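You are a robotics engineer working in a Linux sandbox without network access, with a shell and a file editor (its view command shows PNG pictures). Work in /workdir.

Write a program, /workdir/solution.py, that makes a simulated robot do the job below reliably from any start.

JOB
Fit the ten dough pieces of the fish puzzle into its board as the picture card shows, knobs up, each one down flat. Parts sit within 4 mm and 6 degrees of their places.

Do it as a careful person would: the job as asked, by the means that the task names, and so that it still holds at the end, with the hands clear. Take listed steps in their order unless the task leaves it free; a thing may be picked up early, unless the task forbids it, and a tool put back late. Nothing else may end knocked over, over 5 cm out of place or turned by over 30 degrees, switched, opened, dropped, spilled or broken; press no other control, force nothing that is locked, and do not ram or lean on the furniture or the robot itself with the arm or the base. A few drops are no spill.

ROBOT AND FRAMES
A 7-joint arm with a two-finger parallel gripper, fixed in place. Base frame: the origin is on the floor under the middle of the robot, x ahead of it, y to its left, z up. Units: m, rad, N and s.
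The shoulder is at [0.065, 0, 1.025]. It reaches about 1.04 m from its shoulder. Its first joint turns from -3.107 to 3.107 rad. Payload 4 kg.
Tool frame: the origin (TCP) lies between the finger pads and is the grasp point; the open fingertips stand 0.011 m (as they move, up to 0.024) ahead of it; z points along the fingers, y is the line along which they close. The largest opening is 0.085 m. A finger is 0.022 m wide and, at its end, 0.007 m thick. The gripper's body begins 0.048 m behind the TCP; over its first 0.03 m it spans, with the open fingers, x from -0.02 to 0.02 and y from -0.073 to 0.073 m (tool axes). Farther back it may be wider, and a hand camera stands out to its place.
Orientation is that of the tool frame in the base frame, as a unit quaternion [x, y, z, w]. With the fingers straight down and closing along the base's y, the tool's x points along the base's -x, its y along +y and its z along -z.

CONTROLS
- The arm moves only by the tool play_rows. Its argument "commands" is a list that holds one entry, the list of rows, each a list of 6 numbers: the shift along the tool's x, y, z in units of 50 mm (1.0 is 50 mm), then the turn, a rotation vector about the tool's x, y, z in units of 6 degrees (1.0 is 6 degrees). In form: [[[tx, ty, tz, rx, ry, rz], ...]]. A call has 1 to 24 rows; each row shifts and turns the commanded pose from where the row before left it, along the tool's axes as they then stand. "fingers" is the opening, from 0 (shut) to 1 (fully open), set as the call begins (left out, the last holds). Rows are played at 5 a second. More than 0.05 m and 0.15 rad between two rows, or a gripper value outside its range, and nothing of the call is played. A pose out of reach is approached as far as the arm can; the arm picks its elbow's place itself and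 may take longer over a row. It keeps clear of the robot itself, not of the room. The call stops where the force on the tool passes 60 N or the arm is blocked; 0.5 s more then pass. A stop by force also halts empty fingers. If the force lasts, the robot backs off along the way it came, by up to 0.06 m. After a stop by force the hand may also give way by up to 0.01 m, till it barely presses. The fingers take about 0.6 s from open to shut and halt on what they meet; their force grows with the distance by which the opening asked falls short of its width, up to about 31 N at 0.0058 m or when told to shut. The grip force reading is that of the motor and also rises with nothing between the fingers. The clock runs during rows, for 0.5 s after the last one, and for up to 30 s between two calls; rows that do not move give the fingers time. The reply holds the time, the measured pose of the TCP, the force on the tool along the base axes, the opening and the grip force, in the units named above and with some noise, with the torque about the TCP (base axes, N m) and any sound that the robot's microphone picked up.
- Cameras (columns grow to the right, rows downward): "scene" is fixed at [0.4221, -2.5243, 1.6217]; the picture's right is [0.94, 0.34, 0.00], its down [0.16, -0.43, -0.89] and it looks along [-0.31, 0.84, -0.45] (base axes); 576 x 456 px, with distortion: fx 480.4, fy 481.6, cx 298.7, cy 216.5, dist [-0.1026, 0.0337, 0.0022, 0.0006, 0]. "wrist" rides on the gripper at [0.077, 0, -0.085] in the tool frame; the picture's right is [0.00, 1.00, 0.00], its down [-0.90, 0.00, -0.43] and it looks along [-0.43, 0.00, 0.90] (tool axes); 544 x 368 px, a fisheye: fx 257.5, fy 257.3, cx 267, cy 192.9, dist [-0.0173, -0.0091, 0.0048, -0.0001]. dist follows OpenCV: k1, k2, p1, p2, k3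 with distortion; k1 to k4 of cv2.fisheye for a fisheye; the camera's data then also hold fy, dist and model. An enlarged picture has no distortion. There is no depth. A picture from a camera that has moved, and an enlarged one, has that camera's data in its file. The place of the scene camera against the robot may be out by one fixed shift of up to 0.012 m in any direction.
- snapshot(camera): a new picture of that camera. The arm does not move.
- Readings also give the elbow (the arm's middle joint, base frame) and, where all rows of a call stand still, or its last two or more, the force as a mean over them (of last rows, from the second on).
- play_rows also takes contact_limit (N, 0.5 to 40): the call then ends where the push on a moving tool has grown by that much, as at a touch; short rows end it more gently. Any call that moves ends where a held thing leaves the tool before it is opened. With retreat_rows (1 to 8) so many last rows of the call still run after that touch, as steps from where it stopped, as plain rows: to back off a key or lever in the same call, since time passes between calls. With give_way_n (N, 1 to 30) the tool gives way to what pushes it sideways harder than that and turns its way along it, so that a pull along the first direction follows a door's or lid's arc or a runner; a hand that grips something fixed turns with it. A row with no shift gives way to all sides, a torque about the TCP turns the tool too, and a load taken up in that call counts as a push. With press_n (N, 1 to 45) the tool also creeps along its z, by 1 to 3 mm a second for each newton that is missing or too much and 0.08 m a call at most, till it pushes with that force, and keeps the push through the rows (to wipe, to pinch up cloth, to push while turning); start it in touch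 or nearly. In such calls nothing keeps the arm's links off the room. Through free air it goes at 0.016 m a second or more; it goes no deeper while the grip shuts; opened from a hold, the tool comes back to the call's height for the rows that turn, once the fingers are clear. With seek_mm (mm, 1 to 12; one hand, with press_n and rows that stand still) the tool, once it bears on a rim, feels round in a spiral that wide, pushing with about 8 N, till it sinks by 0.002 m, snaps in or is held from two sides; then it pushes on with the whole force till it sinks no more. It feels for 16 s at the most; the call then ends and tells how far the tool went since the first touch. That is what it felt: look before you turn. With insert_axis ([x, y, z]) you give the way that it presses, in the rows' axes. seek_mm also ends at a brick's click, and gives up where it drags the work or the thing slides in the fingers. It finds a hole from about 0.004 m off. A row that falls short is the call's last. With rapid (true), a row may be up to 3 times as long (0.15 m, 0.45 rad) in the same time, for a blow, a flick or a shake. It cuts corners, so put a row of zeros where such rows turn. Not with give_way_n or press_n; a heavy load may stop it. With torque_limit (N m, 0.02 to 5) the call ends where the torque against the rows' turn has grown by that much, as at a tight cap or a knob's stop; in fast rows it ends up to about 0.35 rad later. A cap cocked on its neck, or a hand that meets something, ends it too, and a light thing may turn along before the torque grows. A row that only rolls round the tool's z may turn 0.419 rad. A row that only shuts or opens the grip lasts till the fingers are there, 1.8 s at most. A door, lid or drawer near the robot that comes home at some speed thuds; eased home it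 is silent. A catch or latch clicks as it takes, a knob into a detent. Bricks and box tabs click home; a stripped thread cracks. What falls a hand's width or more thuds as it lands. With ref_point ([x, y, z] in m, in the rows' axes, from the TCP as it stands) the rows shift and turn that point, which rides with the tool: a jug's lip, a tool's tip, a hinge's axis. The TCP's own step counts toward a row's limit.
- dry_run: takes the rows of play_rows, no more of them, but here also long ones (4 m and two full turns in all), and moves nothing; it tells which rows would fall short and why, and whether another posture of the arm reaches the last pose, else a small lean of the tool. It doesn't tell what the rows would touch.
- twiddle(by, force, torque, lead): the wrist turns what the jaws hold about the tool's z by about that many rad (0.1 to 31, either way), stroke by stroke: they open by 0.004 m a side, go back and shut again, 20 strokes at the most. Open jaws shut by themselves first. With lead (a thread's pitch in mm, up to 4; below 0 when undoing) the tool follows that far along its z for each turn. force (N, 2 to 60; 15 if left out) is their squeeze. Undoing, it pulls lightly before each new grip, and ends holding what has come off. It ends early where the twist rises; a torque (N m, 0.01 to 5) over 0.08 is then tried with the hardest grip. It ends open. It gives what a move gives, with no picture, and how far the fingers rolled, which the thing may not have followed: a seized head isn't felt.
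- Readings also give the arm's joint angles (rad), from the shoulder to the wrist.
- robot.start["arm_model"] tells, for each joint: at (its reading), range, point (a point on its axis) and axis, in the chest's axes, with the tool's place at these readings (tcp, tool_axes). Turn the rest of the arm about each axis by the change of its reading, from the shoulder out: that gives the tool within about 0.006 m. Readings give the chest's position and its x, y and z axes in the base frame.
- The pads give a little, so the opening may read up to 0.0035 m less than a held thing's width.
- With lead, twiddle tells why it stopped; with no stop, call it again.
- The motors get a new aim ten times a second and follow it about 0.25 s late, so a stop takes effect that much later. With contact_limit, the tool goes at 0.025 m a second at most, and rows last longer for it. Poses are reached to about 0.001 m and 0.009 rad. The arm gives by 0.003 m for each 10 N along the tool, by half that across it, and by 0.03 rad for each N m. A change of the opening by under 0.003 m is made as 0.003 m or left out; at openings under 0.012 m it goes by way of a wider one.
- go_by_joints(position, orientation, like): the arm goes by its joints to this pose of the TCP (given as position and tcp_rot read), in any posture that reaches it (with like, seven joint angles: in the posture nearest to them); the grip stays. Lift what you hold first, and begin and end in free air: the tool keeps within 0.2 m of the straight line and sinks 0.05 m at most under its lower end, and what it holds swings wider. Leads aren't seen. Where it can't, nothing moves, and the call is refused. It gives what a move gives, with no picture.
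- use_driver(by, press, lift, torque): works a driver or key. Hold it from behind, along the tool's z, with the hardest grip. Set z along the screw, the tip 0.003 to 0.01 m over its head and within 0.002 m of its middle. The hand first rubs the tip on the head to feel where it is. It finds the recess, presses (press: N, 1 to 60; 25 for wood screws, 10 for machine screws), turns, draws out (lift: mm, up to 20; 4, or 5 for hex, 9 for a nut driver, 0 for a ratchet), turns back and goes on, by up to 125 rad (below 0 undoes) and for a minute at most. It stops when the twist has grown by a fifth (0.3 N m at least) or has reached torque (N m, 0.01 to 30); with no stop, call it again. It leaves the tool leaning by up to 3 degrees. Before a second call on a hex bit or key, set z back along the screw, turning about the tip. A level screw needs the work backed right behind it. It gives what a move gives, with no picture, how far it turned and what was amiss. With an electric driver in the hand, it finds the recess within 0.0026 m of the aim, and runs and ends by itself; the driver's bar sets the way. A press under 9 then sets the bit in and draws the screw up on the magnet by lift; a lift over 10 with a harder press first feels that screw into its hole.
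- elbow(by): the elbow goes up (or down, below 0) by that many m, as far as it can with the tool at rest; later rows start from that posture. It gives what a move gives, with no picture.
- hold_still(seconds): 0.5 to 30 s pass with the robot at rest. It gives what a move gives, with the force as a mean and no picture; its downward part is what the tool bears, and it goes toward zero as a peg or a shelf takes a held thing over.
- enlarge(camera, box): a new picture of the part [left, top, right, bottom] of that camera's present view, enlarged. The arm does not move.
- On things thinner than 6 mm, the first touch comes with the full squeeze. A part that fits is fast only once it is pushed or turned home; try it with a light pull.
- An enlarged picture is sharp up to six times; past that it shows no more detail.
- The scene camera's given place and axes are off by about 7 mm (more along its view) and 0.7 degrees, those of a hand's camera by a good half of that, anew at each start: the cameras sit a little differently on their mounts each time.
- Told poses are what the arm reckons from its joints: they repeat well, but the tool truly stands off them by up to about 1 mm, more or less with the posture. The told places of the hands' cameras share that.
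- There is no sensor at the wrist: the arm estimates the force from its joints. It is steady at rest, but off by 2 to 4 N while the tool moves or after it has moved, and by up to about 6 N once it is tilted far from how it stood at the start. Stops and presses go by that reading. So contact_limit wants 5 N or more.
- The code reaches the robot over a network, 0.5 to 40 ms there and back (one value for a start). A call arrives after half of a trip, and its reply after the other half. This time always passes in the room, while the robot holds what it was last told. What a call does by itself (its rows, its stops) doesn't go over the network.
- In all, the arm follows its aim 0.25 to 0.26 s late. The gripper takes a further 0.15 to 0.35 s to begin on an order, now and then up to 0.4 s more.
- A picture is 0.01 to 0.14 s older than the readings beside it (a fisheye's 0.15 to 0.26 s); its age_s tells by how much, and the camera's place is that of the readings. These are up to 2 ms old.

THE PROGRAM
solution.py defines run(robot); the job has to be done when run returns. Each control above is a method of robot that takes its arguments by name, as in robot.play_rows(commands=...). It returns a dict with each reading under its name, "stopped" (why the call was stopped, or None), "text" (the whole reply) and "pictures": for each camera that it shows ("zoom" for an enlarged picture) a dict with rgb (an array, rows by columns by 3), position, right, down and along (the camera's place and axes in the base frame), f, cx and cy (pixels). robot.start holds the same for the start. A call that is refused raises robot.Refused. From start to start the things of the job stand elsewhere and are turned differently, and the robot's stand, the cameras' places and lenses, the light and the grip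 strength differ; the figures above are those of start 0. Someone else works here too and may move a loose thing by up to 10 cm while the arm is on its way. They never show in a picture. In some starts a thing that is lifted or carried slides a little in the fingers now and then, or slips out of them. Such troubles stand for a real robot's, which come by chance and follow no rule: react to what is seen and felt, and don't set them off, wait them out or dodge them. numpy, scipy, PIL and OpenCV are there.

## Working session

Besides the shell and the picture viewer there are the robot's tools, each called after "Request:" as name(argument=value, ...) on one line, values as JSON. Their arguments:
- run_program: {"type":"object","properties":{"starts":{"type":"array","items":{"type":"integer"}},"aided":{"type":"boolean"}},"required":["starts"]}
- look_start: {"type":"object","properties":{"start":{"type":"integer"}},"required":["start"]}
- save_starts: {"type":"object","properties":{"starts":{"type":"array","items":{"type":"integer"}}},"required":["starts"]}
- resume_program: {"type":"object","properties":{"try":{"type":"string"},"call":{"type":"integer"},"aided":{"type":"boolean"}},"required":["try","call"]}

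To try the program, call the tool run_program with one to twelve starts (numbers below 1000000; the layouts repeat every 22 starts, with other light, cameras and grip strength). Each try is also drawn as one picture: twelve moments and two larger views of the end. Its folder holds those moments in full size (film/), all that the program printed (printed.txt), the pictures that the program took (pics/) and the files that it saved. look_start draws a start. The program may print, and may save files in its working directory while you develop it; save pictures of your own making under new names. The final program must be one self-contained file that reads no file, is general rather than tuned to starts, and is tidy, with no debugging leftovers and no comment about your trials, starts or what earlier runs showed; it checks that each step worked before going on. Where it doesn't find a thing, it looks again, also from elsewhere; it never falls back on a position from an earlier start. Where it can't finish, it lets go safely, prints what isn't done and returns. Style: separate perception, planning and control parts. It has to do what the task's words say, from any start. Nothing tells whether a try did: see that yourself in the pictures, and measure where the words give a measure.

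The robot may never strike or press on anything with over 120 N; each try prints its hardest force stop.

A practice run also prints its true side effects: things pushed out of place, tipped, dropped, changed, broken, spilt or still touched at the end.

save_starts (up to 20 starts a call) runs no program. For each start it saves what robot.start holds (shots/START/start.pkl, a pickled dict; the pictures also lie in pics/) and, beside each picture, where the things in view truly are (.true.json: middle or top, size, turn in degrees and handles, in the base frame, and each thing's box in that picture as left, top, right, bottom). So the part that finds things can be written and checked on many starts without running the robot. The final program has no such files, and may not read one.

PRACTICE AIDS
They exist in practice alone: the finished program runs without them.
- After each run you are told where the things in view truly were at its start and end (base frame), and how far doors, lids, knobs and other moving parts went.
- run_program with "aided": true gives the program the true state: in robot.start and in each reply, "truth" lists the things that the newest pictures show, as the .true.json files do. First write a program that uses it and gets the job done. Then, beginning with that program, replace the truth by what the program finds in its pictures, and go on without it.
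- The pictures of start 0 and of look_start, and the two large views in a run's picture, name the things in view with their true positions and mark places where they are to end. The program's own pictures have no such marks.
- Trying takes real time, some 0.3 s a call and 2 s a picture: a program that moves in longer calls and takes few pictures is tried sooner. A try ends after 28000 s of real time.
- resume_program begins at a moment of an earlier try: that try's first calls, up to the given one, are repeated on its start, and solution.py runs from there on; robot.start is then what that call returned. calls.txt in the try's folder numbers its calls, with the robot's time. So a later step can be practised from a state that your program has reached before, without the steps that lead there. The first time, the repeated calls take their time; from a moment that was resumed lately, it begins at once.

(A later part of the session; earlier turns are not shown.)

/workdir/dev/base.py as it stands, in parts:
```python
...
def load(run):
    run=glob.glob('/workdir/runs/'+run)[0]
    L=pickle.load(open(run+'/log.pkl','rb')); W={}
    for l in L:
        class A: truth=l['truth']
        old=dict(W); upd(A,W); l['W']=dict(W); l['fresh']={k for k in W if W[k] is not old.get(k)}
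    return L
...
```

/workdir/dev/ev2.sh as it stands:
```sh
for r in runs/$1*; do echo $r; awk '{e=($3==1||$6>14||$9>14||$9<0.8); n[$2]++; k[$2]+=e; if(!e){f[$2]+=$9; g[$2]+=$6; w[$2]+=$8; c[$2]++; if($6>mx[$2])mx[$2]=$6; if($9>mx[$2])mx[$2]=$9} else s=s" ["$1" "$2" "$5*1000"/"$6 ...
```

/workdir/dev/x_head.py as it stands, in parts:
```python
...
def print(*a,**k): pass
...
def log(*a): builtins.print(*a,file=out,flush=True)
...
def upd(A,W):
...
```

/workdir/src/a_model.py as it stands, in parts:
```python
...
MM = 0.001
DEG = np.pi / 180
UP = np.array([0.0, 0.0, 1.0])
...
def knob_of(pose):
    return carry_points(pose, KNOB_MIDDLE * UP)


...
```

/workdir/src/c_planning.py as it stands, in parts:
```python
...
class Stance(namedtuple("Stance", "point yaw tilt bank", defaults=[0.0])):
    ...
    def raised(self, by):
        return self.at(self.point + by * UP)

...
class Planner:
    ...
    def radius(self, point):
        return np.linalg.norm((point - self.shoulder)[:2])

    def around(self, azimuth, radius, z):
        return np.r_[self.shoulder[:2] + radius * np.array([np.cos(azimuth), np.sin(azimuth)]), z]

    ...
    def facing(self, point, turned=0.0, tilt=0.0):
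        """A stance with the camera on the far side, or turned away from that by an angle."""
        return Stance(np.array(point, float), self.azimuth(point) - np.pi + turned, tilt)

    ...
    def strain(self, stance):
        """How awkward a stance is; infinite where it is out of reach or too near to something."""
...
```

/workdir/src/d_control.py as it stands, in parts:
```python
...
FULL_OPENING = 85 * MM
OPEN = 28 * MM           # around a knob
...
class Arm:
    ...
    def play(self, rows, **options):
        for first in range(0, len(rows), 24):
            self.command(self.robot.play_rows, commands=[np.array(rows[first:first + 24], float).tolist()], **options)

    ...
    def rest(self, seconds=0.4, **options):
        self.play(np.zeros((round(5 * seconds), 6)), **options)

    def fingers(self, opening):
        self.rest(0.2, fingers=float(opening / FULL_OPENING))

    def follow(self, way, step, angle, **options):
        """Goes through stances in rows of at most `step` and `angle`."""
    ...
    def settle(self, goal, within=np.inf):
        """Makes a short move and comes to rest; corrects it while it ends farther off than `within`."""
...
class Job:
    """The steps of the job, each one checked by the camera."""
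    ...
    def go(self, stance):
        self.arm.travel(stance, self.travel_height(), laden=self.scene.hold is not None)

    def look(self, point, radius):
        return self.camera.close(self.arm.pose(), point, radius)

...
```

```bash
cd /workdir; for r in 042 043 044; do ls -d runs/${r}* | tr '\n' ' '; grep -h "^SEED" runs/${r}*/solution.py | head -1; done; bash dev/ev2.sh 042 | cut -c1-420; bash dev/ev2.sh 043 | cut -c1-420;  bash dev/ev2.sh 044 | cut -c1-420
```

```text
runs/042_start13 runs/043_start13 runs/043_start7 SEED=1
runs/044_start0 runs/044_start13 runs/044_start5 SEED=2
runs/042_start13
  [-0.1: 1/1 first 0.0 max 0.0 steady 0.0 w 0.0
  [-0.7: 1/1 first 0.0 max 0.0 steady 0.0 w 0.0
  [-1.8: 1/1 first 0.0 max 0.0 steady 0.0 w 0.0
  [-1.: 1/1 first 0.0 max 0.0 steady 0.0 w 0.0
  [: 5/5 first 0.0 max 0.0 steady 0.0 w 0.0
  belly: 1/1 first 0.0 max 0.0 steady 0.0 w 0.0
  lower: 2/3 first 12.0 max 12.0 steady 0.0 w 1000.0
  rear: 1/1 first 0.0 max 0.0 steady 0.0 w 0.0
  top: 0/1 first 12.0 max 12.0 steady 0.0 w 2000.0
  upper: 1/3 first 10.8 max 11.1 steady 1.0 w 1000.0
 [red upper 11000/10.8/0.0 1000/-0.] [moved [ 0/-0. 200/shape] [red belly 11000/11.1/0.2 0/-0.] [moved [-0.1 0/0. 0/shape] [moved [-1. 0/-0. 0/[0.982] [moved [ 0/0. 1000/]] [moved [ 0/-0. 300/shape] [orange lower 10500/10.8/0.0 0/-0.] [moved [ 0/0. 800/shape] [pink lower 10500/10.8/0.1 0/3.]] [moved [-0.7 0/-0. 0/[0.991] [green rear 10500/f[0. 2000/|] [moved [ 0/0. 100/shape] [moved [-1.8 0/0. 0/[0.978]
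runs/043_start13
  0: 0/5 first 5.7 max 6.7 steady 3.5 w 12.0
  1: 0/6 first 7.3 max 10.1 steady 6.7 w 11.3
  2: 1/6 first 3.0 max 3.5 steady 3.0 w 12.1
  3: 0/6 first 5.1 max 5.9 steady 3.1 w 11.9
  4: 3/8 first 4.4 max 4.8 steady 3.5 w 12.0
  5: 3/8 first 3.3 max 4.2 steady 1.5 w 12.5
 [1 2 28.5/0.1 10.8/0.0] [2 4 12.3/3.7 14.1/0.1] [4 5 13.2/2.3 12/0.0] [6 5 12.9/16.6 12/0.1] [7 5 28.5/0.0 12.9/1.3] [8 4 9.6/36.3 10.5/0.1] [9 4 28.5/0.1 20.7/0.0]
runs/043_start7
  0: 0/15 first 5.6 max 7.1 steady 3.5 w 11.9
  1: 0/14 first 8.2 max 11.2 steady 6.0 w 11.4
  2: 0/13 first 3.2 max 4.1 steady 3.2 w 11.9
  3: 1/14 first 5.3 max 6.6 steady 3.2 w 11.9
  4: 3/16 first 3.9 max 4.7 steady 3.2 w 12.0
  5: 3/16 first 3.7 max 4.7 steady 2.0 w 12.3
 [0 4 12.2/4.3 13.3/6.0] [1 3 12.9/4.7 10.9/0.1] [2 4 9.2/30.4 11.2/0.1] [4 5 12.2/31.3 15.3/0.2] [7 5 12.9/15.2 18.4/1.7] [8 5 12.2/16.7 21.8/0.0] [9 4 8.2/0.0 12.9/1.9]
runs/044_start0
  10.4: 2/7 first 7.4 max 8.3 steady 5.1 w 11.4
  11.05: 0/2 first 5.8 max 6.3 steady 3.7 w 11.5
  9.2: 1/5 first 8.0 max 9.6 steady 7.1 w 11.0
  9.8: 7/12 first 9.0 max 11.8 steady 6.4 w 10.6
 [0 9.8 11.9/12.2 11.2/2.5] [1 9.8 11.9/10.8 18.9/1.5] [2 9.8 12.3/10.2 19.6/0.0] [3 10.4 12.3/7.8 11.5/1.9] [4 9.8 11.9/10.6 11.5/7.5] [5 10.4 11.9/7.1 10.9/2.7] [6 9.2 10.9/9.4 8.8/12.1] [7 9.8 28.3/0.0 10.5/1.6] [8 9.8 11.5/10.1 19.6/0.0] [9 9.8 11.9/9.3 11.9/29.6]
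runs/044_start13
  10.4: 2/18 first 5.9 max 7.8 steady 3.9 w 11.9
  11.05: 2/9 first 5.4 max 6.3 steady 3.4 w 12.0
  9.2: 0/10 first 9.2 max 10.1 steady 7.0 w 11.2
  9.8: 2/20 first 8.5 max 9.7 steady 6.3 w 11.3
 [1 11.05 12.9/4.0 12/6.7] [2 10.4 12.3/5.1 19.5/0.0] [4 9.8 12/11.0 13.2/2.3] [5 9.8 11.7/11.4 11.1/6.1] [7 10.4 12.3/5.3 10.8/0.3] [8 11.05 12.3/3.4 11.7/0.2]
runs/044_start5
  10.4: 0/31 first 5.4 max 6.4 steady 3.7 w 12.2
  11.05: 2/17 first 4.4 max 5.5 steady 2.8 w 12.3
  9.2: 0/15 first 7.3 max 9.9 steady 5.9 w 11.4
  9.8: 0/29 first 6.6 max 9.0 steady 4.8 w 11.6
 [0 11.05 13.1/4.2 13.1/3.8] [9 11.05 12.8/3.7 12.8/4.4]
```

```bash
cd /workdir; cat dev/xb.sh; cat dev/x_head.py | head -30; cat > dev/e26.py <<'E'
import time
def run(robot):
    J=Job(robot); A=J.arm
    for name,kw in (('snapshot',dict(camera='wrist')),('enlarge',dict(camera='wrist',box=[200,100,340,300])),('dry_run',dict(commands=[[[0,0,0,0,0,0]]])),('elbow',dict(by=0.0)),('hold_still',dict(seconds=0.5))):
        t=time.time()
        try:
            r=getattr(robot,name)(**kw); print(name,round(time.time()-t,2),[k for k in r if k!='truth'],r.get('t'),r['text'][:200])
        except Exception as e: print(name,e)
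E
bash dev/xb.sh e26
```

```text
#!/bin/bash
cd /workdir; cat src/a_model.py src/b1_view.py src/b2_chart.py src/b3_scene.py src/c_planning.py src/d_control.py dev/x_head.py $1 > solution.py; python -m py_compile solution.py

import pickle, builtins
K = np.array([1e3, 1e3, 1e3, 57.3, 57.3, 57.3])
np.set_printoptions(precision=3, suppress=True, linewidth=200, legacy='1.25')
def show(s): return f"{np.round(s.fit.params*np.r_[K,100],2)} {s.fit.support:.2f} {s.fit.length}"
def print(*a,**k): pass
out=open('out.txt','w')
def log(*a): builtins.print(*a,file=out,flush=True)
def truth_pose(t,piece=None):
    T=flat(*t['centre'][:2],t['foot_top_z'][0],t['yaw']*DEG)
    if piece is not None: T=T@flat(*-(piece.outline.min(0)+piece.outline.max(0))/2,0,0)
    return T
SIZES=np.array([[0.062,0.093],[0.056,0.058],[0.056,0.064],[0.056,0.062],[0.056,0.064],[0.047,0.09],[0.05,0.055],[0.044,0.06],[0.066,0.042],[0.054,0.042]])
def upd(A,W):
    for t in A.truth or []:
        if t['name']=='puzzle board': W['board']=truth_pose(t)
        if t['name']=='puzzle piece':
            k=min(range(10),key=lambda i:abs(SIZES[i]-t['size'][:2]).sum()); c=[i for i in range(10) if abs(SIZES[i]-t['size'][:2]).sum()<0.0005]
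            if len(c)>1:
                if all(i in W for i in c): k=min(c,key=lambda i:np.linalg.norm(W[i][:2,3]-t['centre'][:2]))
                else: k=[i for i in c if i not in W][0]
            W[k]=truth_pose(t,PIECES[k]); W[k,'t']=tcat: e26: No such file or directory
```

```bash
cd /workdir; sed -i 's/print(name/log(name/g' dev/e26.py; bash dev/xb.sh dev/e26.py; tail -3 solution.py | cut -c1-80
```

```text
        try:
            r=getattr(robot,name)(**kw); log(name,round(time.time()-t,2),[k for 
        except Exception as e: log(name,e)
```

Request:
run_program(starts=[0], aided=true)

```text
start 0: the program ran to its end; ended at 2 s after 5 calls; force stops 0; side effects: none; picture: runs/052_start0/film.png
truly, at the start (base frame, m): puzzle board middle [0.47, 0.436, 0.738], turned -43.0 degrees; puzzle piece middle [0.701, 0.204, 0.747], turned -49.0 degrees; puzzle piece middle [0.408, 0.248, 0.747], turned -160.0 degrees; puzzle piece middle [0.459, 0.137, 0.747], turned 34.0 degrees; puzzle piece middle [0.308, 0.74, 0.747], turned 21.0 degrees; puzzle piece middle [0.532, 0.074, 0.747], turned -75.0 degrees; puzzle piece middle [0.222, 0.676, 0.747], turned 166.0 degrees; puzzle piece middle [0.56, 0.203, 0.747], turned 51.0 degrees; puzzle piece middle [0.212, 0.435, 0.747], turned 80.0 degrees; puzzle piece middle [0.629, 0.29, 0.747], turned -131.0 degrees; puzzle piece middle [0.089, 0.548, 0.747], turned 162.0 degrees
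truly, at the end (base frame, m): puzzle board middle [0.47, 0.436, 0.738], turned -43.0 degrees; puzzle piece middle [0.701, 0.204, 0.747], turned -49.0 degrees; puzzle piece middle [0.408, 0.248, 0.747], turned -160.0 degrees; puzzle piece middle [0.459, 0.137, 0.747], turned 34.0 degrees; puzzle piece middle [0.308, 0.74, 0.747], turned 21.0 degrees; puzzle piece middle [0.532, 0.074, 0.747], turned -75.0 degrees; puzzle piece middle [0.222, 0.676, 0.747], turned 166.0 degrees; puzzle piece middle [0.56, 0.203, 0.747], turned 51.0 degrees; puzzle piece middle [0.212, 0.435, 0.747], turned 80.0 degrees; puzzle piece middle [0.629, 0.29, 0.747], turned -131.0 degrees; puzzle piece middle [0.089, 0.548, 0.747], turned 162.0 degrees
```

```bash
cd /workdir; cat runs/052_start0/out.txt | cut -c1-500
```

```text
snapshot 0.57 ['stopped', 'text', 'taken', 'pictures'] None taken
enlarge 0.41 ['stopped', 'text', '2.49 times; it has an f, cx and cy of its own', 'pictures'] None 2.49 times; it has an f, cx and cy of its own
dry_run 0.05 ['stopped', 'text', 'every row is in reach', 'pictures'] None every row is in reach
elbow 0.23 ['stopped', 'text', 't', 'position', 'tcp_rot', 'force', 'torque', 'grip_width', 'grip_force', 'joint angles', 'elbow', 'chest position', 'chest axes', 'pictures'] 1.4 t: 1.4
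position: [-0.0135, 0.4595, 1.0309]
tcp_rot: [-0.001, 1.0, 0.0, 0.0]
force: [-0.4, -0.4, 0.1]
torque: [0.07, -0.04, -0.01]
grip_width: 0.0851
grip_force: 0.1
joint angles: [1.656, 0.394, -0.105
hold_still 0.18 ['stopped', 'text', 't', 'position', 'tcp_rot', 'force', 'mean force', 'torque', 'grip_width', 'grip_force', 'joint angles', 'elbow', 'chest position', 'chest axes', 'pictures'] 2.4 t: 2.4
position: [-0.0135, 0.4595, 1.0309]
tcp_rot: [-0.001, 1.0, 0.0, 0.0]
force: [-0.4, -0.4, 0.1]
mean force: [-0.35, -0.41, 0.15]
torque: [0.06, -0.04, -0.02]
grip_width: 0.0851
grip_force: 0.1
jo
```

```bash
cd /workdir; cat > dev/e27.py <<'E'
import time
def run(robot):
    J=Job(robot); A=J.arm; pl=J.planner; W={}; rng=np.random.default_rng(1); KY=[]
    def truth():
        class T: truth=robot.enlarge(camera='wrist',box=[200,100,340,300])['truth']
        upd(T,W)
    A.fingers(OPEN)
    for az in (45,20,70):
        J.go(pl.facing(pl.around(az*DEG,0.45,1.1),0,0.2))
        class T: truth=robot.snapshot(camera='wrist')['truth']
        upd(T,W)
    for i in range(10):
        if i not in W or not 0.3<pl.radius(W[i][:3,3])<0.7: continue
        J.go(pl.facing(knob_of(W[i]),0,12*DEG).raised(0.03)); truth()
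        for turned in (0,50):
            a=pl.facing(knob_of(W[i]),turned*DEG,8*DEG)
            if not np.isfinite(pl.strain(a)): continue
            try: A.follow([a.raised(0.02)],0.03,7*DEG); A.settle(a)
            except Setback: continue
            try: A.play([[0,0,0,0,0,0.01]],fingers=9.8*MM/FULL_OPENING)
            except Setback: pass
            r=A.readings; ims=[]
            for k in range(36):
                ims.append(J.look(a.point-0.012*UP,0.04).rgb.clip(0,255).astype(np.uint8)[::2,::2]); time.sleep(0.07)
            try: A.rest(0.2)
            except Setback: pass
            e=A.readings; log(len(KY),i,r['grip_width'],r['grip_force'],round(e['t']-r['t'],1),e['grip_width'],e['grip_force'],e['stopped']); KY.append(ims)
            for _ in range(3):
                try: A.fingers(OPEN); A.follow([a.raised(0.02)],0.01,7*DEG); break
                except Setback: pass
            truth()
    pickle.dump(KY,open('ky.pkl','wb'))
E
bash dev/xb.sh dev/e27.py
```

```text
(no output)
```

Request:
run_program(starts=[0], aided=true)

```text
start 0: the program ran to its end; ended at 265 s after 849 calls; force stops 0; side effects: none; picture: runs/053_start0/film.png
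truly, at the start (base frame, m): puzzle board middle [0.47, 0.436, 0.738], turned -43.0 degrees; puzzle piece middle [0.701, 0.204, 0.747], turned -49.0 degrees; puzzle piece middle [0.408, 0.248, 0.747], turned -160.0 degrees; puzzle piece middle [0.459, 0.137, 0.747], turned 34.0 degrees; puzzle piece middle [0.308, 0.74, 0.747], turned 21.0 degrees; puzzle piece middle [0.532, 0.074, 0.747], turned -75.0 degrees; puzzle piece middle [0.222, 0.676, 0.747], turned 166.0 degrees; puzzle piece middle [0.56, 0.203, 0.747], turned 51.0 degrees; puzzle piece middle [0.212, 0.435, 0.747], turned 80.0 degrees; puzzle piece middle [0.629, 0.29, 0.747], turned -131.0 degrees; puzzle piece middle [0.089, 0.548, 0.747], turned 162.0 degrees
truly, at the end (base frame, m): puzzle board middle [0.47, 0.436, 0.738], turned -43.0 degrees; puzzle piece middle [0.409, 0.248, 0.747], turned -159.0 degrees; puzzle piece middle [0.472, 0.215, 0.747], turned 34.0 degrees; puzzle piece middle [0.308, 0.74, 0.747], turned 21.0 degrees; puzzle piece middle [0.532, 0.074, 0.747], turned -75.0 degrees; puzzle piece middle [0.223, 0.677, 0.747], turned 165.0 degrees; puzzle piece middle [0.563, 0.2, 0.747], turned 52.0 degrees; puzzle piece middle [0.209, 0.435, 0.747], turned 81.0 degrees; puzzle piece middle [0.63, 0.289, 0.747], turned -131.0 degrees; puzzle piece middle [0.09, 0.549, 0.747], turned 161.0 degrees
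truly, parts that move: top drawer slides from 0 (shut) to 475 (open) mm: 0 at the start, 0 to 0 on the way, 0 at the end; mini oven door turns from 0 (shut) to 88 (open) degrees: -0 at the start, -0 to -0 on the way, -0 at the end; second drawer slides from 0 (shut) to 475 (open) mm: 0 at the start, 0 to 0 on the way, 0 at the end
```

```bash
cd /workdir; cat runs/053_start0/out.txt | cut -c1-200; python - <<'E'
import pickle,numpy as np,cv2
KY=pickle.load(open('runs/053_start0/ky.pkl','rb')); print(KY[0][0].shape)
cv2.imwrite('/tmp/v.png',np.hstack([KY[0][k] for k in (0,4,8,30)])[...,::-1])
E
```

```text
0 0 0.0123 12.8 3.9 0.0112 6.0 None
1 0 0.0119 12.6 3.9 0.0109 5.4 None
2 1 0.0119 7.2 4.0 0.0115 5.8 None
3 1 0.0115 9.7 3.8 0.0112 4.9 None
4 2 0.0115 11.4 3.9 0.0112 6.7 None
5 2 0.0115 9.4 3.9 0.0112 4.4 None
6 4 0.0112 10.2 4.0 0.0112 4.6 None
7 4 0.0119 11.5 4.0 0.0109 3.3 None
8 5 0.0112 6.9 3.9 0.0112 6.1 None
9 5 0.0123 10.2 4.0 0.0112 6.6 None
10 6 0.0112 10.3 3.8 0.0109 1.4 stopped in row 1: the held thing left the tool; the commanded pose is now the measured one
11 6 0.0095 18.6 3.9 0.0105 2.4 None
12 7 0.0115 9.2 4.6 0.0105 30.4 None
13 7 0.0115 8.5 3.9 0.0109 6.4 None
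14 8 0.0119 7.4 4.0 0.0112 6.7 None
15 8 0.0112 9.2 3.9 0.0112 5.8 None
16 9 0.0115 7.7 3.9 0.0112 6.7 None
17 9 0.0115 8.7 3.9 0.0112 7.0 None
(272, 272, 3)
```

View /tmp/v.png

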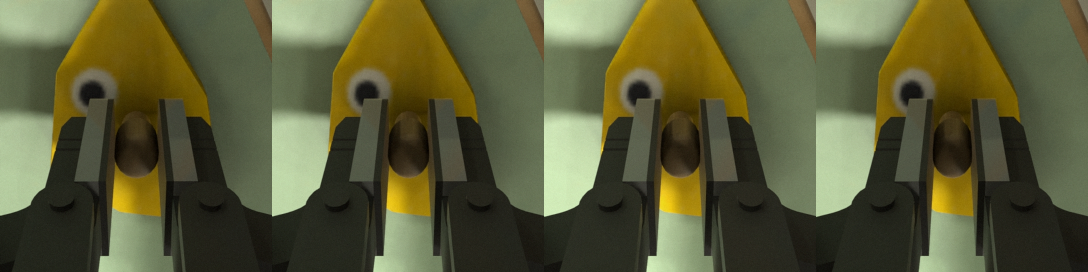

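```bash
cd /workdir; python - <<'E'
import pickle,numpy as np,cv2
KY=pickle.load(open('runs/053_start0/ky.pkl','rb'))
def ky(n):
    a=np.array([im[165:171,40:232].mean(0) for im in KY[n]]); b=np.array([im[84:90,40:232].mean(0) for im in KY[n]])
    o=np.vstack([a,np.zeros((1,192,3)),b]); o=cv2.resize(np.uint8(np.clip(o*2,0,255)),None,fx=1.4,fy=8,interpolation=cv2.INTER_NEAREST); cv2.putText(o,str(n),(3,15),0,0.5,(255,255,255)); return o
cv2.imwrite('/tmp/v.png',np.hstack([ky(n) for n in (9,7,10,11,12)])[...,::-1])
E
```

```text
(no output)
```

View /tmp/v.png

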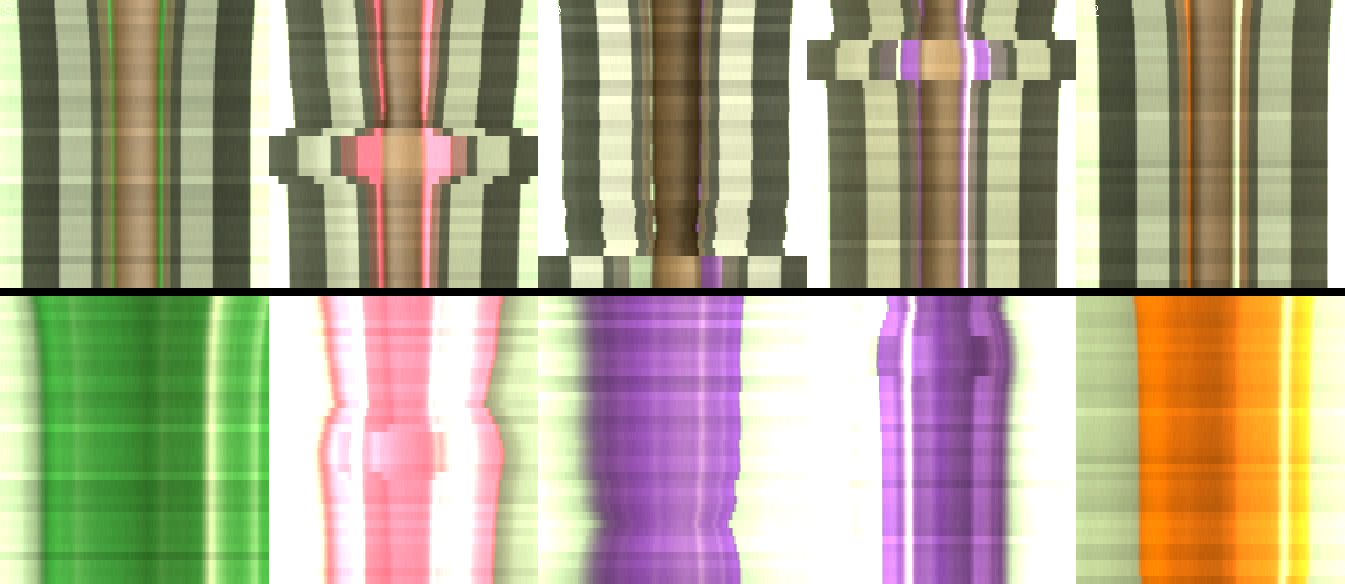

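```bash
cd /workdir; cat > dev/e28.py <<'E'
import time
def run(robot):
    J=Job(robot); A=J.arm; pl=J.planner; W={}; rng=np.random.default_rng(int(robot.start['pictures']['wrist']['rgb'].sum()))
    def truth():
        class T: truth=robot.enlarge(camera='wrist',box=[200,100,340,300])['truth']
        upd(T,W)
    A.fingers(OPEN)
    for az in (45,20,70):
        J.go(pl.facing(pl.around(az*DEG,0.45,1.1),0,0.2))
        class T: truth=robot.snapshot(camera='wrist')['truth']
        upd(T,W)
    f=lambda mm: float(mm*MM/FULL_OPENING)
    for i in range(10):
        if i not in W or not 0.3<pl.radius(W[i][:3,3])<0.8: continue
        try: J.go(pl.facing(knob_of(W[i]),0,16*DEG).raised(0.03))
        except Setback: continue
        bad=0
        for turned,m in zip((0,15,30,45,60,75,-75,-60,-45,-30,-15,0),np.r_[rng.permutation(6),rng.permutation(6)]):
            truth(); tilt=rng.choice((8,24)); ask=rng.choice((10.3,10.8,11.3)); up=rng.choice((0,4))
            a=pl.facing(knob_of(W[i])+up*MM*UP,turned*DEG,tilt*DEG)
            if not pl.strain(a)<8: continue
            try: A.follow([a.raised(0.02)],0.03,7*DEG); A.settle(a,0.5*MM)
            except Setback: continue
            ev=0; r=A.readings
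            try:
                if m in (2,4): A.fingers((17 if m==2 else 15.5)*MM); A.rest(0.6)
                t=A.readings['t']
                if m in (0,2): A.fingers(ask*MM); r=A.readings; A.rest(3)
                if m in (1,4): A.rest(4.6,fingers=f(ask)); r=A.readings
                if m==3: A.fingers(ask*MM); r=A.readings; A.follow([a.raised(0.003)],0.7*MM,1); A.rest(2)
                if m==5: A.play([[0,0,0,0,0,0.01]],fingers=f(ask)); r=A.readings; time.sleep(3.5)
                A.rest(1)
            except Setback: ev=1
            e=A.readings
            log(i,m,ask,tilt,up,ev,r['grip_width'],r['grip_force'],round(e['t']-t,1),e['grip_width'],e['grip_force'])
            for _ in range(3):
                try: A.settle(a); A.fingers(OPEN); A.follow([a.raised(0.02)],0.01,7*DEG); break
                except Setback: pass
            if ev or e['grip_force']>12: break
E
bash dev/xb.sh dev/e28.py
```

```text
(no output)
```

Request:
run_program(starts=[27,30,31,0,25,28,29,13], aided=true)

```text
start 27: the program ran to its end; ended at 451 s after 360 calls; force stops 0; side effects: none; picture: runs/054_start27/film.png
truly, at the start (base frame, m): puzzle board middle [0.409, 0.431, 0.738], turned -39.0 degrees; puzzle piece middle [0.687, 0.291, 0.747], turned 32.0 degrees; puzzle piece middle [0.256, 0.311, 0.747], turned -154.0 degrees; puzzle piece middle [0.221, 0.674, 0.747], turned 41.0 degrees; puzzle piece middle [0.466, 0.073, 0.747], turned -111.0 degrees; puzzle piece middle [0.233, 0.548, 0.747], turned -53.0 degrees; puzzle piece middle [0.522, 0.187, 0.747], turned -25.0 degrees; puzzle piece middle [0.164, 0.42, 0.747], turned -148.0 degrees; puzzle piece middle [0.34, 0.227, 0.747], turned -60.0 degrees; puzzle piece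 middle [0.035, 0.512, 0.747], turned -44.0 degrees
truly, at the end (base frame, m): puzzle board middle [0.409, 0.431, 0.738], turned -39.0 degrees; puzzle piece middle [0.684, 0.292, 0.747], turned 31.0 degrees; puzzle piece middle [0.256, 0.31, 0.747], turned -154.0 degrees; puzzle piece middle [0.618, 0.133, 0.747], turned 146.0 degrees; puzzle piece middle [0.22, 0.676, 0.747], turned 41.0 degrees; puzzle piece middle [0.466, 0.074, 0.747], turned -113.0 degrees; puzzle piece middle [0.233, 0.548, 0.747], turned -54.0 degrees; puzzle piece middle [0.523, 0.188, 0.747], turned -26.0 degrees; puzzle piece middle [0.165, 0.414, 0.747], turned -149.0 degrees; puzzle piece middle [0.34, 0.227, 0.747], turned -60.0 degrees; puzzle piece middle [0.034, 0.512, 0.747], turned -43.0 degrees
truly, parts that move: top drawer slides from 0 (shut) to 475 (open) mm: 0 at the start, 0 to 0 on the way, 0 at the end; mini oven door turns from 0 (shut) to 88 (open) degrees: -0 at the start, -0 to -0 on the way, -0 at the end

start 30: the program ran to its end; ended at 410 s after 333 calls; force stops 0; side effects: none; picture: runs/054_start30/film.png
truly, at the start (base frame, m): puzzle board middle [0.504, 0.394, 0.738], turned -48.0 degrees; puzzle piece middle [0.769, 0.308, 0.747], turned -122.0 degrees; puzzle piece middle [0.347, 0.291, 0.747], turned -165.0 degrees; puzzle piece middle [0.665, 0.04, 0.747], turned 44.0 degrees; puzzle piece middle [0.434, 0.704, 0.747], turned 154.0 degrees; puzzle piece middle [0.408, 0.183, 0.747], turned 102.0 degrees; puzzle piece middle [0.225, 0.508, 0.747], turned -62.0 degrees; puzzle piece middle [0.492, 0.118, 0.747], turned 171.0 degrees; puzzle piece middle [0.239, 0.349, 0.747], turned -14.0 degrees; puzzle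 piece middle [0.692, 0.226, 0.747], turned 180.0 degrees; puzzle piece middle [0.347, 0.556, 0.747], turned -110.0 degrees
truly, at the end (base frame, m): puzzle board middle [0.504, 0.394, 0.738], turned -48.0 degrees; puzzle piece middle [0.348, 0.291, 0.747], turned -160.0 degrees; puzzle piece middle [0.667, 0.039, 0.747], turned 45.0 degrees; puzzle piece middle [0.434, 0.704, 0.747], turned 154.0 degrees; puzzle piece middle [0.408, 0.183, 0.747], turned 103.0 degrees; puzzle piece middle [0.225, 0.508, 0.747], turned -62.0 degrees; puzzle piece middle [0.492, 0.119, 0.747], turned 171.0 degrees; puzzle piece middle [0.242, 0.349, 0.747], turned -15.0 degrees; puzzle piece middle [0.69, 0.226, 0.747], turned 174.0 degrees; puzzle piece middle [0.348, 0.556, 0.747], turned -109.0 degrees; picture card middle [0.774, 0.54, 0.858], turned -45.0 degrees
truly, parts that move: mini oven door turns from 0 (shut) to 88 (open) degrees: -0 at the start, -0 to -0 on the way, -0 at the end

start 31: the program ran to its end; ended at 373 s after 316 calls; force stops 0; side effects: none; picture: runs/054_start31/film.png
truly, at the start (base frame, m): puzzle board middle [0.407, 0.435, 0.738], turned -41.0 degrees; puzzle piece middle [0.655, 0.313, 0.747], turned -98.0 degrees; puzzle piece middle [0.145, 0.509, 0.747], turned -28.0 degrees; puzzle piece middle [0.467, 0.196, 0.747], turned -68.0 degrees; puzzle piece middle [0.299, 0.722, 0.747], turned -36.0 degrees; puzzle piece middle [0.34, 0.235, 0.747], turned -147.0 degrees; puzzle piece middle [0.093, 0.63, 0.747], turned 110.0 degrees; puzzle piece middle [0.48, 0.073, 0.747], turned 112.0 degrees; puzzle piece middle [0.135, 0.384, 0.747], turned -103.0 degrees; puzzle piece middle [0.559, 0.142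, 0.747], turned 32.0 degrees; puzzle piece middle [0.087, 0.453, 0.747], turned 44.0 degrees; picture card middle [0.595, 0.619, 0.858], turned -40.0 degrees
truly, at the end (base frame, m): puzzle board middle [0.407, 0.435, 0.738], turned -41.0 degrees; puzzle piece middle [0.655, 0.313, 0.747], turned -98.0 degrees; puzzle piece middle [0.145, 0.508, 0.747], turned -28.0 degrees; puzzle piece middle [0.467, 0.196, 0.747], turned -67.0 degrees; puzzle piece middle [0.337, 0.789, 0.747], turned -35.0 degrees; puzzle piece middle [0.34, 0.235, 0.747], turned -149.0 degrees; puzzle piece middle [0.095, 0.629, 0.747], turned 110.0 degrees; puzzle piece middle [0.48, 0.073, 0.747], turned 112.0 degrees; puzzle piece middle [0.139, 0.384, 0.747], turned -103.0 degrees; puzzle piece middle [0.56, 0.142, 0.747], turned 30.0 degrees; puzzle piece middle [0.088, 0.454, 0.747], turned 45.0 degrees

start 0: the program ran to its end; ended at 446 s after 380 calls; force stops 0; side effects: none; picture: runs/054_start0/film.png
truly, at the start (base frame, m): puzzle board middle [0.47, 0.436, 0.738], turned -43.0 degrees; puzzle piece middle [0.701, 0.204, 0.747], turned -49.0 degrees; puzzle piece middle [0.408, 0.248, 0.747], turned -160.0 degrees; puzzle piece middle [0.459, 0.137, 0.747], turned 34.0 degrees; puzzle piece middle [0.308, 0.74, 0.747], turned 21.0 degrees; puzzle piece middle [0.532, 0.074, 0.747], turned -75.0 degrees; puzzle piece middle [0.222, 0.676, 0.747], turned 166.0 degrees; puzzle piece middle [0.56, 0.203, 0.747], turned 51.0 degrees; puzzle piece middle [0.212, 0.435, 0.747], turned 80.0 degrees; puzzle piece middle [0.629, 0.29, 0.747], turned -131.0 degrees; puzzle piece middle [0.089, 0.548, 0.747], turned 162.0 degrees
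truly, at the end (base frame, m): puzzle board middle [0.47, 0.436, 0.738], turned -43.0 degrees; puzzle piece middle [0.408, 0.247, 0.747], turned -160.0 degrees; puzzle piece middle [0.459, 0.136, 0.747], turned 36.0 degrees; puzzle piece middle [0.31, 0.74, 0.747], turned 21.0 degrees; puzzle piece middle [0.593, 0.094, 0.747], turned -75.0 degrees; puzzle piece middle [0.222, 0.676, 0.747], turned 166.0 degrees; puzzle piece middle [0.562, 0.201, 0.747], turned 51.0 degrees; puzzle piece middle [0.21, 0.436, 0.747], turned 80.0 degrees; puzzle piece middle [0.63, 0.289, 0.747], turned -131.0 degrees; puzzle piece middle [0.09, 0.548, 0.747], turned 162.0 degrees
truly, parts that move: top drawer slides from 0 (shut) to 475 (open) mm: 0 at the start, 0 to 0 on the way, 0 at the end; mini oven door turns from 0 (shut) to 88 (open) degrees: -0 at the start, -0 to -0 on the way, -0 at the end; second drawer slides from 0 (shut) to 475 (open) mm: 0 at the start, 0 to 0 on the way, 0 at the end

start 25: the program ran to its end; ended at 602 s after 491 calls; force stops 0; side effects: none; picture: runs/054_start25/film.png
truly, at the start (base frame, m): puzzle board middle [0.448, 0.428, 0.738], turned -43.0 degrees; puzzle piece middle [0.683, 0.2, 0.747], turned 110.0 degrees; puzzle piece middle [0.205, 0.418, 0.747], turned 116.0 degrees; puzzle piece middle [0.544, 0.109, 0.747], turned -32.0 degrees; puzzle piece middle [0.219, 0.738, 0.747], turned -114.0 degrees; puzzle piece middle [0.374, 0.223, 0.747], turned 7.0 degrees; puzzle piece middle [0.182, 0.619, 0.747], turned -59.0 degrees; puzzle piece middle [0.718, 0.426, 0.747], turned -52.0 degrees; puzzle piece middle [0.25, 0.516, 0.747], turned -53.0 degrees; puzzle piece middle [0.557, 0.234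, 0.747], turned 68.0 degrees; puzzle piece middle [0.112, 0.442, 0.747], turned 22.0 degrees
truly, at the end (base frame, m): puzzle board middle [0.448, 0.428, 0.738], turned -43.0 degrees; puzzle piece middle [0.683, 0.202, 0.747], turned 109.0 degrees; puzzle piece middle [0.205, 0.418, 0.747], turned 116.0 degrees; puzzle piece middle [0.543, 0.11, 0.747], turned -32.0 degrees; puzzle piece middle [0.218, 0.738, 0.747], turned -114.0 degrees; puzzle piece middle [0.374, 0.223, 0.747], turned 9.0 degrees; puzzle piece middle [0.181, 0.62, 0.747], turned -60.0 degrees; puzzle piece middle [0.718, 0.427, 0.747], turned -51.0 degrees; puzzle piece middle [0.258, 0.522, 0.747], turned -52.0 degrees; puzzle piece middle [0.555, 0.236, 0.747], turned 69.0 degrees; puzzle piece middle [0.112, 0.44, 0.747], turned 21.0 degrees
truly, parts that move: top drawer slides from 0 (shut) to 475 (open) mm: 0 at the start, 0 to 0 on the way, 0 at the end; mini oven door turns from 0 (shut) to 88 (open) degrees: -0 at the start, -0 to -0 on the way, -0 at the end

start 28: the program ran to its end; ended at 622 s after 517 calls; force stops 0; side effects: none; picture: runs/054_start28/film.png
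truly, at the start (base frame, m): puzzle board middle [0.491, 0.424, 0.738], turned -43.0 degrees; puzzle piece middle [0.616, 0.219, 0.747], turned 117.0 degrees; puzzle piece middle [0.325, 0.316, 0.747], turned -142.0 degrees; puzzle piece middle [0.576, 0.034, 0.747], turned 97.0 degrees; puzzle piece middle [0.391, 0.656, 0.747], turned 138.0 degrees; puzzle piece middle [0.431, 0.216, 0.747], turned 147.0 degrees; puzzle piece middle [0.276, 0.626, 0.747], turned 180.0 degrees; puzzle piece middle [0.472, 0.132, 0.747], turned 71.0 degrees; puzzle piece middle [0.247, 0.258, 0.747], turned 17.0 degrees; puzzle piece middle [0.659, 0.125, 0.747], turned 124.0 degrees; puzzle piece middle [0.212, 0.434, 0.747], turned -30.0 degrees
truly, at the end (base frame, m): puzzle board middle [0.491, 0.424, 0.738], turned -43.0 degrees; puzzle piece middle [0.613, 0.221, 0.747], turned 117.0 degrees; puzzle piece middle [0.324, 0.316, 0.747], turned -141.0 degrees; puzzle piece middle [0.576, 0.035, 0.747], turned 97.0 degrees; puzzle piece middle [0.39, 0.657, 0.747], turned 136.0 degrees; puzzle piece middle [0.431, 0.216, 0.747], turned 148.0 degrees; puzzle piece middle [0.274, 0.627, 0.747], turned 179.0 degrees; puzzle piece middle [0.475, 0.13, 0.747], turned 70.0 degrees; puzzle piece middle [0.247, 0.259, 0.747], turned 19.0 degrees; puzzle piece middle [0.657, 0.128, 0.747], turned 124.0 degrees; puzzle piece middle [0.211, 0.435, 0.747], turned -31.0 degrees

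start 29: the program ran to its end; ended at 420 s after 338 calls; force stops 0; side effects: none; picture: runs/054_start29/film.png
truly, at the start (base frame, m): puzzle board middle [0.517, 0.386, 0.738], turned -45.0 degrees; puzzle piece middle [0.773, 0.268, 0.747], turned 106.0 degrees; puzzle piece middle [0.407, 0.206, 0.747], turned -114.0 degrees; puzzle piece middle [0.558, 0.067, 0.747], turned 64.0 degrees; puzzle piece middle [0.467, 0.628, 0.747], turned 42.0 degrees; puzzle piece middle [0.663, 0.133, 0.747], turned 6.0 degrees; puzzle piece middle [0.288, 0.542, 0.747], turned -48.0 degrees; puzzle piece middle [0.237, 0.459, 0.747], turned 35.0 degrees; puzzle piece middle [0.477, 0.102, 0.747], turned 34.0 degrees; puzzle piece middle [0.347, 0.646, 0.747], turned -86.0 degrees
truly, at the end (base frame, m): puzzle board middle [0.517, 0.386, 0.738], turned -45.0 degrees; puzzle piece middle [0.407, 0.206, 0.747], turned -114.0 degrees; puzzle piece middle [0.557, 0.067, 0.747], turned 64.0 degrees; puzzle piece middle [0.467, 0.628, 0.747], turned 40.0 degrees; puzzle piece middle [0.664, 0.132, 0.747], turned 5.0 degrees; puzzle piece middle [0.288, 0.542, 0.747], turned -48.0 degrees; puzzle piece middle [0.236, 0.458, 0.747], turned 37.0 degrees; puzzle piece middle [0.476, 0.102, 0.747], turned 34.0 degrees; puzzle piece middle [0.347, 0.646, 0.747], turned -85.0 degrees; picture card middle [0.744, 0.537, 0.858], turned -45.0 degrees
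truly, parts that move: top drawer slides from 0 (shut) to 475 (open) mm: 0 at the start, 0 to 0 on the way, 0 at the end; mini oven door turns from 0 (shut) to 88 (open) degrees: -0 at the start, -0 to -0 on the way, -0 at the end; second drawer slides from 0 (shut) to 475 (open) mm: 0 at the start, 0 to 0 on the way, 0 at the end

start 13: the program ran to its end; ended at 712 s after 564 calls; force stops 0; side effects: none; picture: runs/054_start13/film.png
truly, at the start (base frame, m): puzzle board middle [0.589, 0.47, 0.738], turned -43.0 degrees; puzzle piece middle [0.852, 0.279, 0.747], turned 132.0 degrees; puzzle piece middle [0.38, 0.405, 0.747], turned 163.0 degrees; puzzle piece middle [0.666, 0.132, 0.747], turned -113.0 degrees; puzzle piece middle [0.456, 0.729, 0.747], turned 34.0 degrees; puzzle piece middle [0.501, 0.223, 0.747], turned 132.0 degrees; puzzle piece middle [0.375, 0.627, 0.747], turned 48.0 degrees; puzzle piece middle [0.691, 0.28, 0.747], turned 115.0 degrees; puzzle piece middle [0.266, 0.473, 0.747], turned -94.0 degrees; puzzle piece middle [0.756, 0.208, 0.747], turned -29.0 degrees; puzzle piece middle [0.338, 0.536, 0.747], turned -178.0 degrees
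truly, at the end (base frame, m): puzzle board middle [0.589, 0.47, 0.738], turned -43.0 degrees; puzzle piece middle [0.852, 0.279, 0.747], turned 132.0 degrees; puzzle piece middle [0.379, 0.404, 0.747], turned 165.0 degrees; puzzle piece middle [0.665, 0.13, 0.747], turned -110.0 degrees; puzzle piece middle [0.456, 0.729, 0.747], turned 34.0 degrees; puzzle piece middle [0.501, 0.223, 0.747], turned 132.0 degrees; puzzle piece middle [0.376, 0.627, 0.747], turned 48.0 degrees; puzzle piece middle [0.702, 0.278, 0.747], turned 116.0 degrees; puzzle piece middle [0.272, 0.472, 0.747], turned -93.0 degrees; puzzle piece middle [0.678, 0.178, 0.747], turned -22.0 degrees; puzzle piece middle [0.337, 0.536, 0.747], turned -177.0 degrees
```

```bash
cd /workdir; cat > dev/ev4.py <<'E'
import glob,sys,numpy as np
R=[]
for pat in sys.argv[1:]:
  for d in sorted(glob.glob('runs/'+pat)):
    for l in open(d+'/out.txt'): R.append([int(d.split('start')[1])]+list(map(float,l.split())))
R=np.array(R); ev=(R[:,6]==1)|(R[:,11]>12)|(R[:,11]<0.8)
for c,n in ((0,'start'),(1,'piece'),(2,'mode'),(3,'ask'),(4,'tilt'),(5,'up')):
    print(n,' '.join(f"{v:g}:{ev[R[:,c]==v].sum()}/{(R[:,c]==v).sum()}({np.median(R[(R[:,c]==v)&~ev,11]):.1f})" for v in np.unique(R[:,c])))
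E
python dev/ev4.py '054*'
```

```text
start 0:10/27(3.9) 13:6/43(3.5) 25:9/37(3.5) 27:9/24(4.0) 28:9/37(4.2) 29:9/23(3.8) 30:9/23(3.8) 31:9/19(3.8)
piece 0:5/25(4.2) 1:6/23(3.6) 2:8/28(3.7) 3:6/11(3.9) 4:8/20(3.8) 5:8/23(3.5) 6:5/22(3.2) 7:8/35(3.9) 8:8/19(4.2) 9:8/27(3.9)
mode 0:10/35(3.4) 1:14/42(4.0) 2:11/36(3.9) 3:16/48(3.9) 4:11/35(3.8) 5:8/37(3.6)
ask 10.3:26/81(4.8) 10.8:23/71(4.0) 11.3:21/81(2.8)
tilt 8:38/144(3.7) 24:32/89(3.9)
up 0:31/122(4.0) 4:39/111(3.6)
```

```bash
cd /workdir; python - <<'E'
s=open('dev/e28.py').read()
a=s.index("                if m in (2,4)"); b=s.index("                A.rest(1)")
s=s[:a]+'''                t=A.readings['t']; seq=((10.8,),(10.8,11.7),(10.8,12.2),(10.8,11.7,12.6),(10.2,11.6),(10.8,12.8))[m]
                for k,x in enumerate(seq): A.play([[0,0,0,0,0,0.01*(-1)**k]],fingers=f(x)); r=A.readings
                A.rest(3)
'''+s[b:]
s=s.replace("tilt=rng.choice((8,24)); ask=rng.choice((10.3,10.8,11.3)); up=rng.choice((0,4))","tilt=16; ask=10.8; up=0")
open('dev/e29.py','w').write(s)
E
bash dev/xb.sh dev/e29.py; awk '$6==1{printf "%s ", $9}' runs/054*/out.txt | tr ' ' '\n' | sort -n | tr '\n' ' '
```

```text
1.9 1.9 1.9 1.9 1.9 2.0 2.0 2.0 2.0 2.0 2.1 2.1 2.1 2.1 2.2 2.2 2.2 2.2 2.2 2.3 2.3 2.3 2.3 2.3 2.3 2.4 2.4 2.5 2.5 2.5 2.6 2.6 2.7 2.7 2.7 2.7 2.7 2.8 2.8 2.8 2.8 2.8 2.8 2.8 2.8 2.9 2.9 2.9 2.9 2.9 3.0 3.1 3.1 3.2 3.3 3.3 3.4 3.4 3.5 3.7 4.5 5.1 5.2 5.2 5.2 5.3 5.3 5.3 5.3 
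```

Request:
run_program(starts=[27,30,31,29], aided=true)

```text
start 27: the program ran to its end; ended at 1214 s after 1031 calls; force stops 0; side effects: none; picture: runs/055_start27/film.png
truly, at the start (base frame, m): puzzle board middle [0.409, 0.431, 0.738], turned -39.0 degrees; puzzle piece middle [0.687, 0.291, 0.747], turned 32.0 degrees; puzzle piece middle [0.256, 0.311, 0.747], turned -154.0 degrees; puzzle piece middle [0.221, 0.674, 0.747], turned 41.0 degrees; puzzle piece middle [0.466, 0.073, 0.747], turned -111.0 degrees; puzzle piece middle [0.233, 0.548, 0.747], turned -53.0 degrees; puzzle piece middle [0.522, 0.187, 0.747], turned -25.0 degrees; puzzle piece middle [0.164, 0.42, 0.747], turned -148.0 degrees; puzzle piece middle [0.34, 0.227, 0.747], turned -60.0 degrees; puzzle piece middle [0.035, 0.512, 0.747], turned -44.0 degrees
truly, at the end (base frame, m): puzzle board middle [0.409, 0.431, 0.738], turned -39.0 degrees; puzzle piece middle [0.687, 0.297, 0.747], turned 30.0 degrees; puzzle piece middle [0.257, 0.313, 0.747], turned -152.0 degrees; puzzle piece middle [0.22, 0.674, 0.747], turned 43.0 degrees; puzzle piece middle [0.468, 0.073, 0.747], turned -111.0 degrees; puzzle piece middle [0.226, 0.548, 0.747], turned -51.0 degrees; puzzle piece middle [0.514, 0.184, 0.747], turned -22.0 degrees; puzzle piece middle [0.165, 0.415, 0.747], turned -146.0 degrees; puzzle piece middle [0.341, 0.228, 0.747], turned -61.0 degrees; puzzle piece middle [0.032, 0.512, 0.747], turned -44.0 degrees
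truly, parts that move: top drawer slides from 0 (shut) to 475 (open) mm: 0 at the start, 0 to 0 on the way, 0 at the end; mini oven door turns from 0 (shut) to 88 (open) degrees: -0 at the start, -0 to -0 on the way, -0 at the end

start 30: the program ran to its end; ended at 703 s after 592 calls; force stops 0; side effects: none; picture: runs/055_start30/film.png
truly, at the start (base frame, m): puzzle board middle [0.504, 0.394, 0.738], turned -48.0 degrees; puzzle piece middle [0.769, 0.308, 0.747], turned -122.0 degrees; puzzle piece middle [0.347, 0.291, 0.747], turned -165.0 degrees; puzzle piece middle [0.665, 0.04, 0.747], turned 44.0 degrees; puzzle piece middle [0.434, 0.704, 0.747], turned 154.0 degrees; puzzle piece middle [0.408, 0.183, 0.747], turned 102.0 degrees; puzzle piece middle [0.225, 0.508, 0.747], turned -62.0 degrees; puzzle piece middle [0.492, 0.118, 0.747], turned 171.0 degrees; puzzle piece middle [0.239, 0.349, 0.747], turned -14.0 degrees; puzzle piece middle [0.692, 0.226, 0.747], turned 180.0 degrees; puzzle piece middle [0.347, 0.556, 0.747], turned -110.0 degrees
truly, at the end (base frame, m): puzzle board middle [0.504, 0.394, 0.738], turned -48.0 degrees; puzzle piece middle [0.349, 0.292, 0.747], turned -165.0 degrees; puzzle piece middle [0.667, 0.038, 0.747], turned 45.0 degrees; puzzle piece middle [0.434, 0.704, 0.747], turned 154.0 degrees; puzzle piece middle [0.407, 0.183, 0.747], turned 103.0 degrees; puzzle piece middle [0.226, 0.509, 0.747], turned -63.0 degrees; puzzle piece middle [0.498, 0.119, 0.747], turned 172.0 degrees; puzzle piece middle [0.24, 0.349, 0.747], turned -15.0 degrees; puzzle piece middle [0.692, 0.226, 0.747], turned -179.0 degrees; puzzle piece middle [0.347, 0.556, 0.747], turned -110.0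 degrees; picture card middle [0.774, 0.54, 0.858], turned -45.0 degrees
truly, parts that move: mini oven door turns from 0 (shut) to 88 (open) degrees: -0 at the start, -0 to -0 on the way, -0 at the end

start 31: the program ran to its end; ended at 740 s after 629 calls; force stops 0; side effects: none; picture: runs/055_start31/film.png
truly, at the start (base frame, m): puzzle board middle [0.407, 0.435, 0.738], turned -41.0 degrees; puzzle piece middle [0.655, 0.313, 0.747], turned -98.0 degrees; puzzle piece middle [0.145, 0.509, 0.747], turned -28.0 degrees; puzzle piece middle [0.467, 0.196, 0.747], turned -68.0 degrees; puzzle piece middle [0.299, 0.722, 0.747], turned -36.0 degrees; puzzle piece middle [0.34, 0.235, 0.747], turned -147.0 degrees; puzzle piece middle [0.093, 0.63, 0.747], turned 110.0 degrees; puzzle piece middle [0.48, 0.073, 0.747], turned 112.0 degrees; puzzle piece middle [0.135, 0.384, 0.747], turned -103.0 degrees; puzzle piece middle [0.559, 0.142, 0.747], turned 32.0 degrees; puzzle piece middle [0.087, 0.453, 0.747], turned 44.0 degrees; picture card middle [0.595, 0.619, 0.858], turned -40.0 degrees
truly, at the end (base frame, m): puzzle board middle [0.407, 0.435, 0.738], turned -41.0 degrees; puzzle piece middle [0.655, 0.313, 0.747], turned -99.0 degrees; puzzle piece middle [0.146, 0.51, 0.747], turned -28.0 degrees; puzzle piece middle [0.467, 0.197, 0.747], turned -70.0 degrees; puzzle piece middle [0.378, 0.713, 0.747], turned -41.0 degrees; puzzle piece middle [0.34, 0.235, 0.747], turned -149.0 degrees; puzzle piece middle [0.094, 0.629, 0.747], turned 109.0 degrees; puzzle piece middle [0.486, 0.072, 0.747], turned 112.0 degrees; puzzle piece middle [0.139, 0.385, 0.747], turned -101.0 degrees; puzzle piece middle [0.563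, 0.143, 0.747], turned 41.0 degrees; puzzle piece middle [0.087, 0.454, 0.747], turned 44.0 degrees

start 29: the program ran to its end; ended at 1228 s after 1032 calls; force stops 0; side effects: none; picture: runs/055_start29/film.png
truly, at the start (base frame, m): puzzle board middle [0.517, 0.386, 0.738], turned -45.0 degrees; puzzle piece middle [0.773, 0.268, 0.747], turned 106.0 degrees; puzzle piece middle [0.407, 0.206, 0.747], turned -114.0 degrees; puzzle piece middle [0.558, 0.067, 0.747], turned 64.0 degrees; puzzle piece middle [0.467, 0.628, 0.747], turned 42.0 degrees; puzzle piece middle [0.663, 0.133, 0.747], turned 6.0 degrees; puzzle piece middle [0.288, 0.542, 0.747], turned -48.0 degrees; puzzle piece middle [0.237, 0.459, 0.747], turned 35.0 degrees; puzzle piece middle [0.477, 0.102, 0.747], turned 34.0 degrees; puzzle piece middle [0.347, 0.646, 0.747], turned -86.0 degrees
truly, at the end (base frame, m): puzzle board middle [0.517, 0.386, 0.738], turned -45.0 degrees; puzzle piece middle [0.773, 0.268, 0.747], turned 105.0 degrees; puzzle piece middle [0.407, 0.207, 0.747], turned -114.0 degrees; puzzle piece middle [0.589, -0.024, 0.747], turned 65.0 degrees; puzzle piece middle [0.467, 0.628, 0.747], turned 41.0 degrees; puzzle piece middle [0.663, 0.133, 0.747], turned 7.0 degrees; puzzle piece middle [0.286, 0.541, 0.747], turned -45.0 degrees; puzzle piece middle [0.231, 0.465, 0.747], turned 35.0 degrees; puzzle piece middle [0.48, 0.103, 0.747], turned 33.0 degrees; puzzle piece middle [0.347, 0.642, 0.747], turned -88.0 degrees; picture card middle [0.744, 0.537, 0.858], turned -45.0 degrees
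truly, parts that move: top drawer slides from 0 (shut) to 475 (open) mm: 0 at the start, 0 to 0 on the way, 0 at the end; mini oven door turns from 0 (shut) to 88 (open) degrees: -0 at the start, -0 to -0 on the way, -0 at the end; second drawer slides from 0 (shut) to 475 (open) mm: 0 at the start, 0 to 0 on the way, 0 at the end
```

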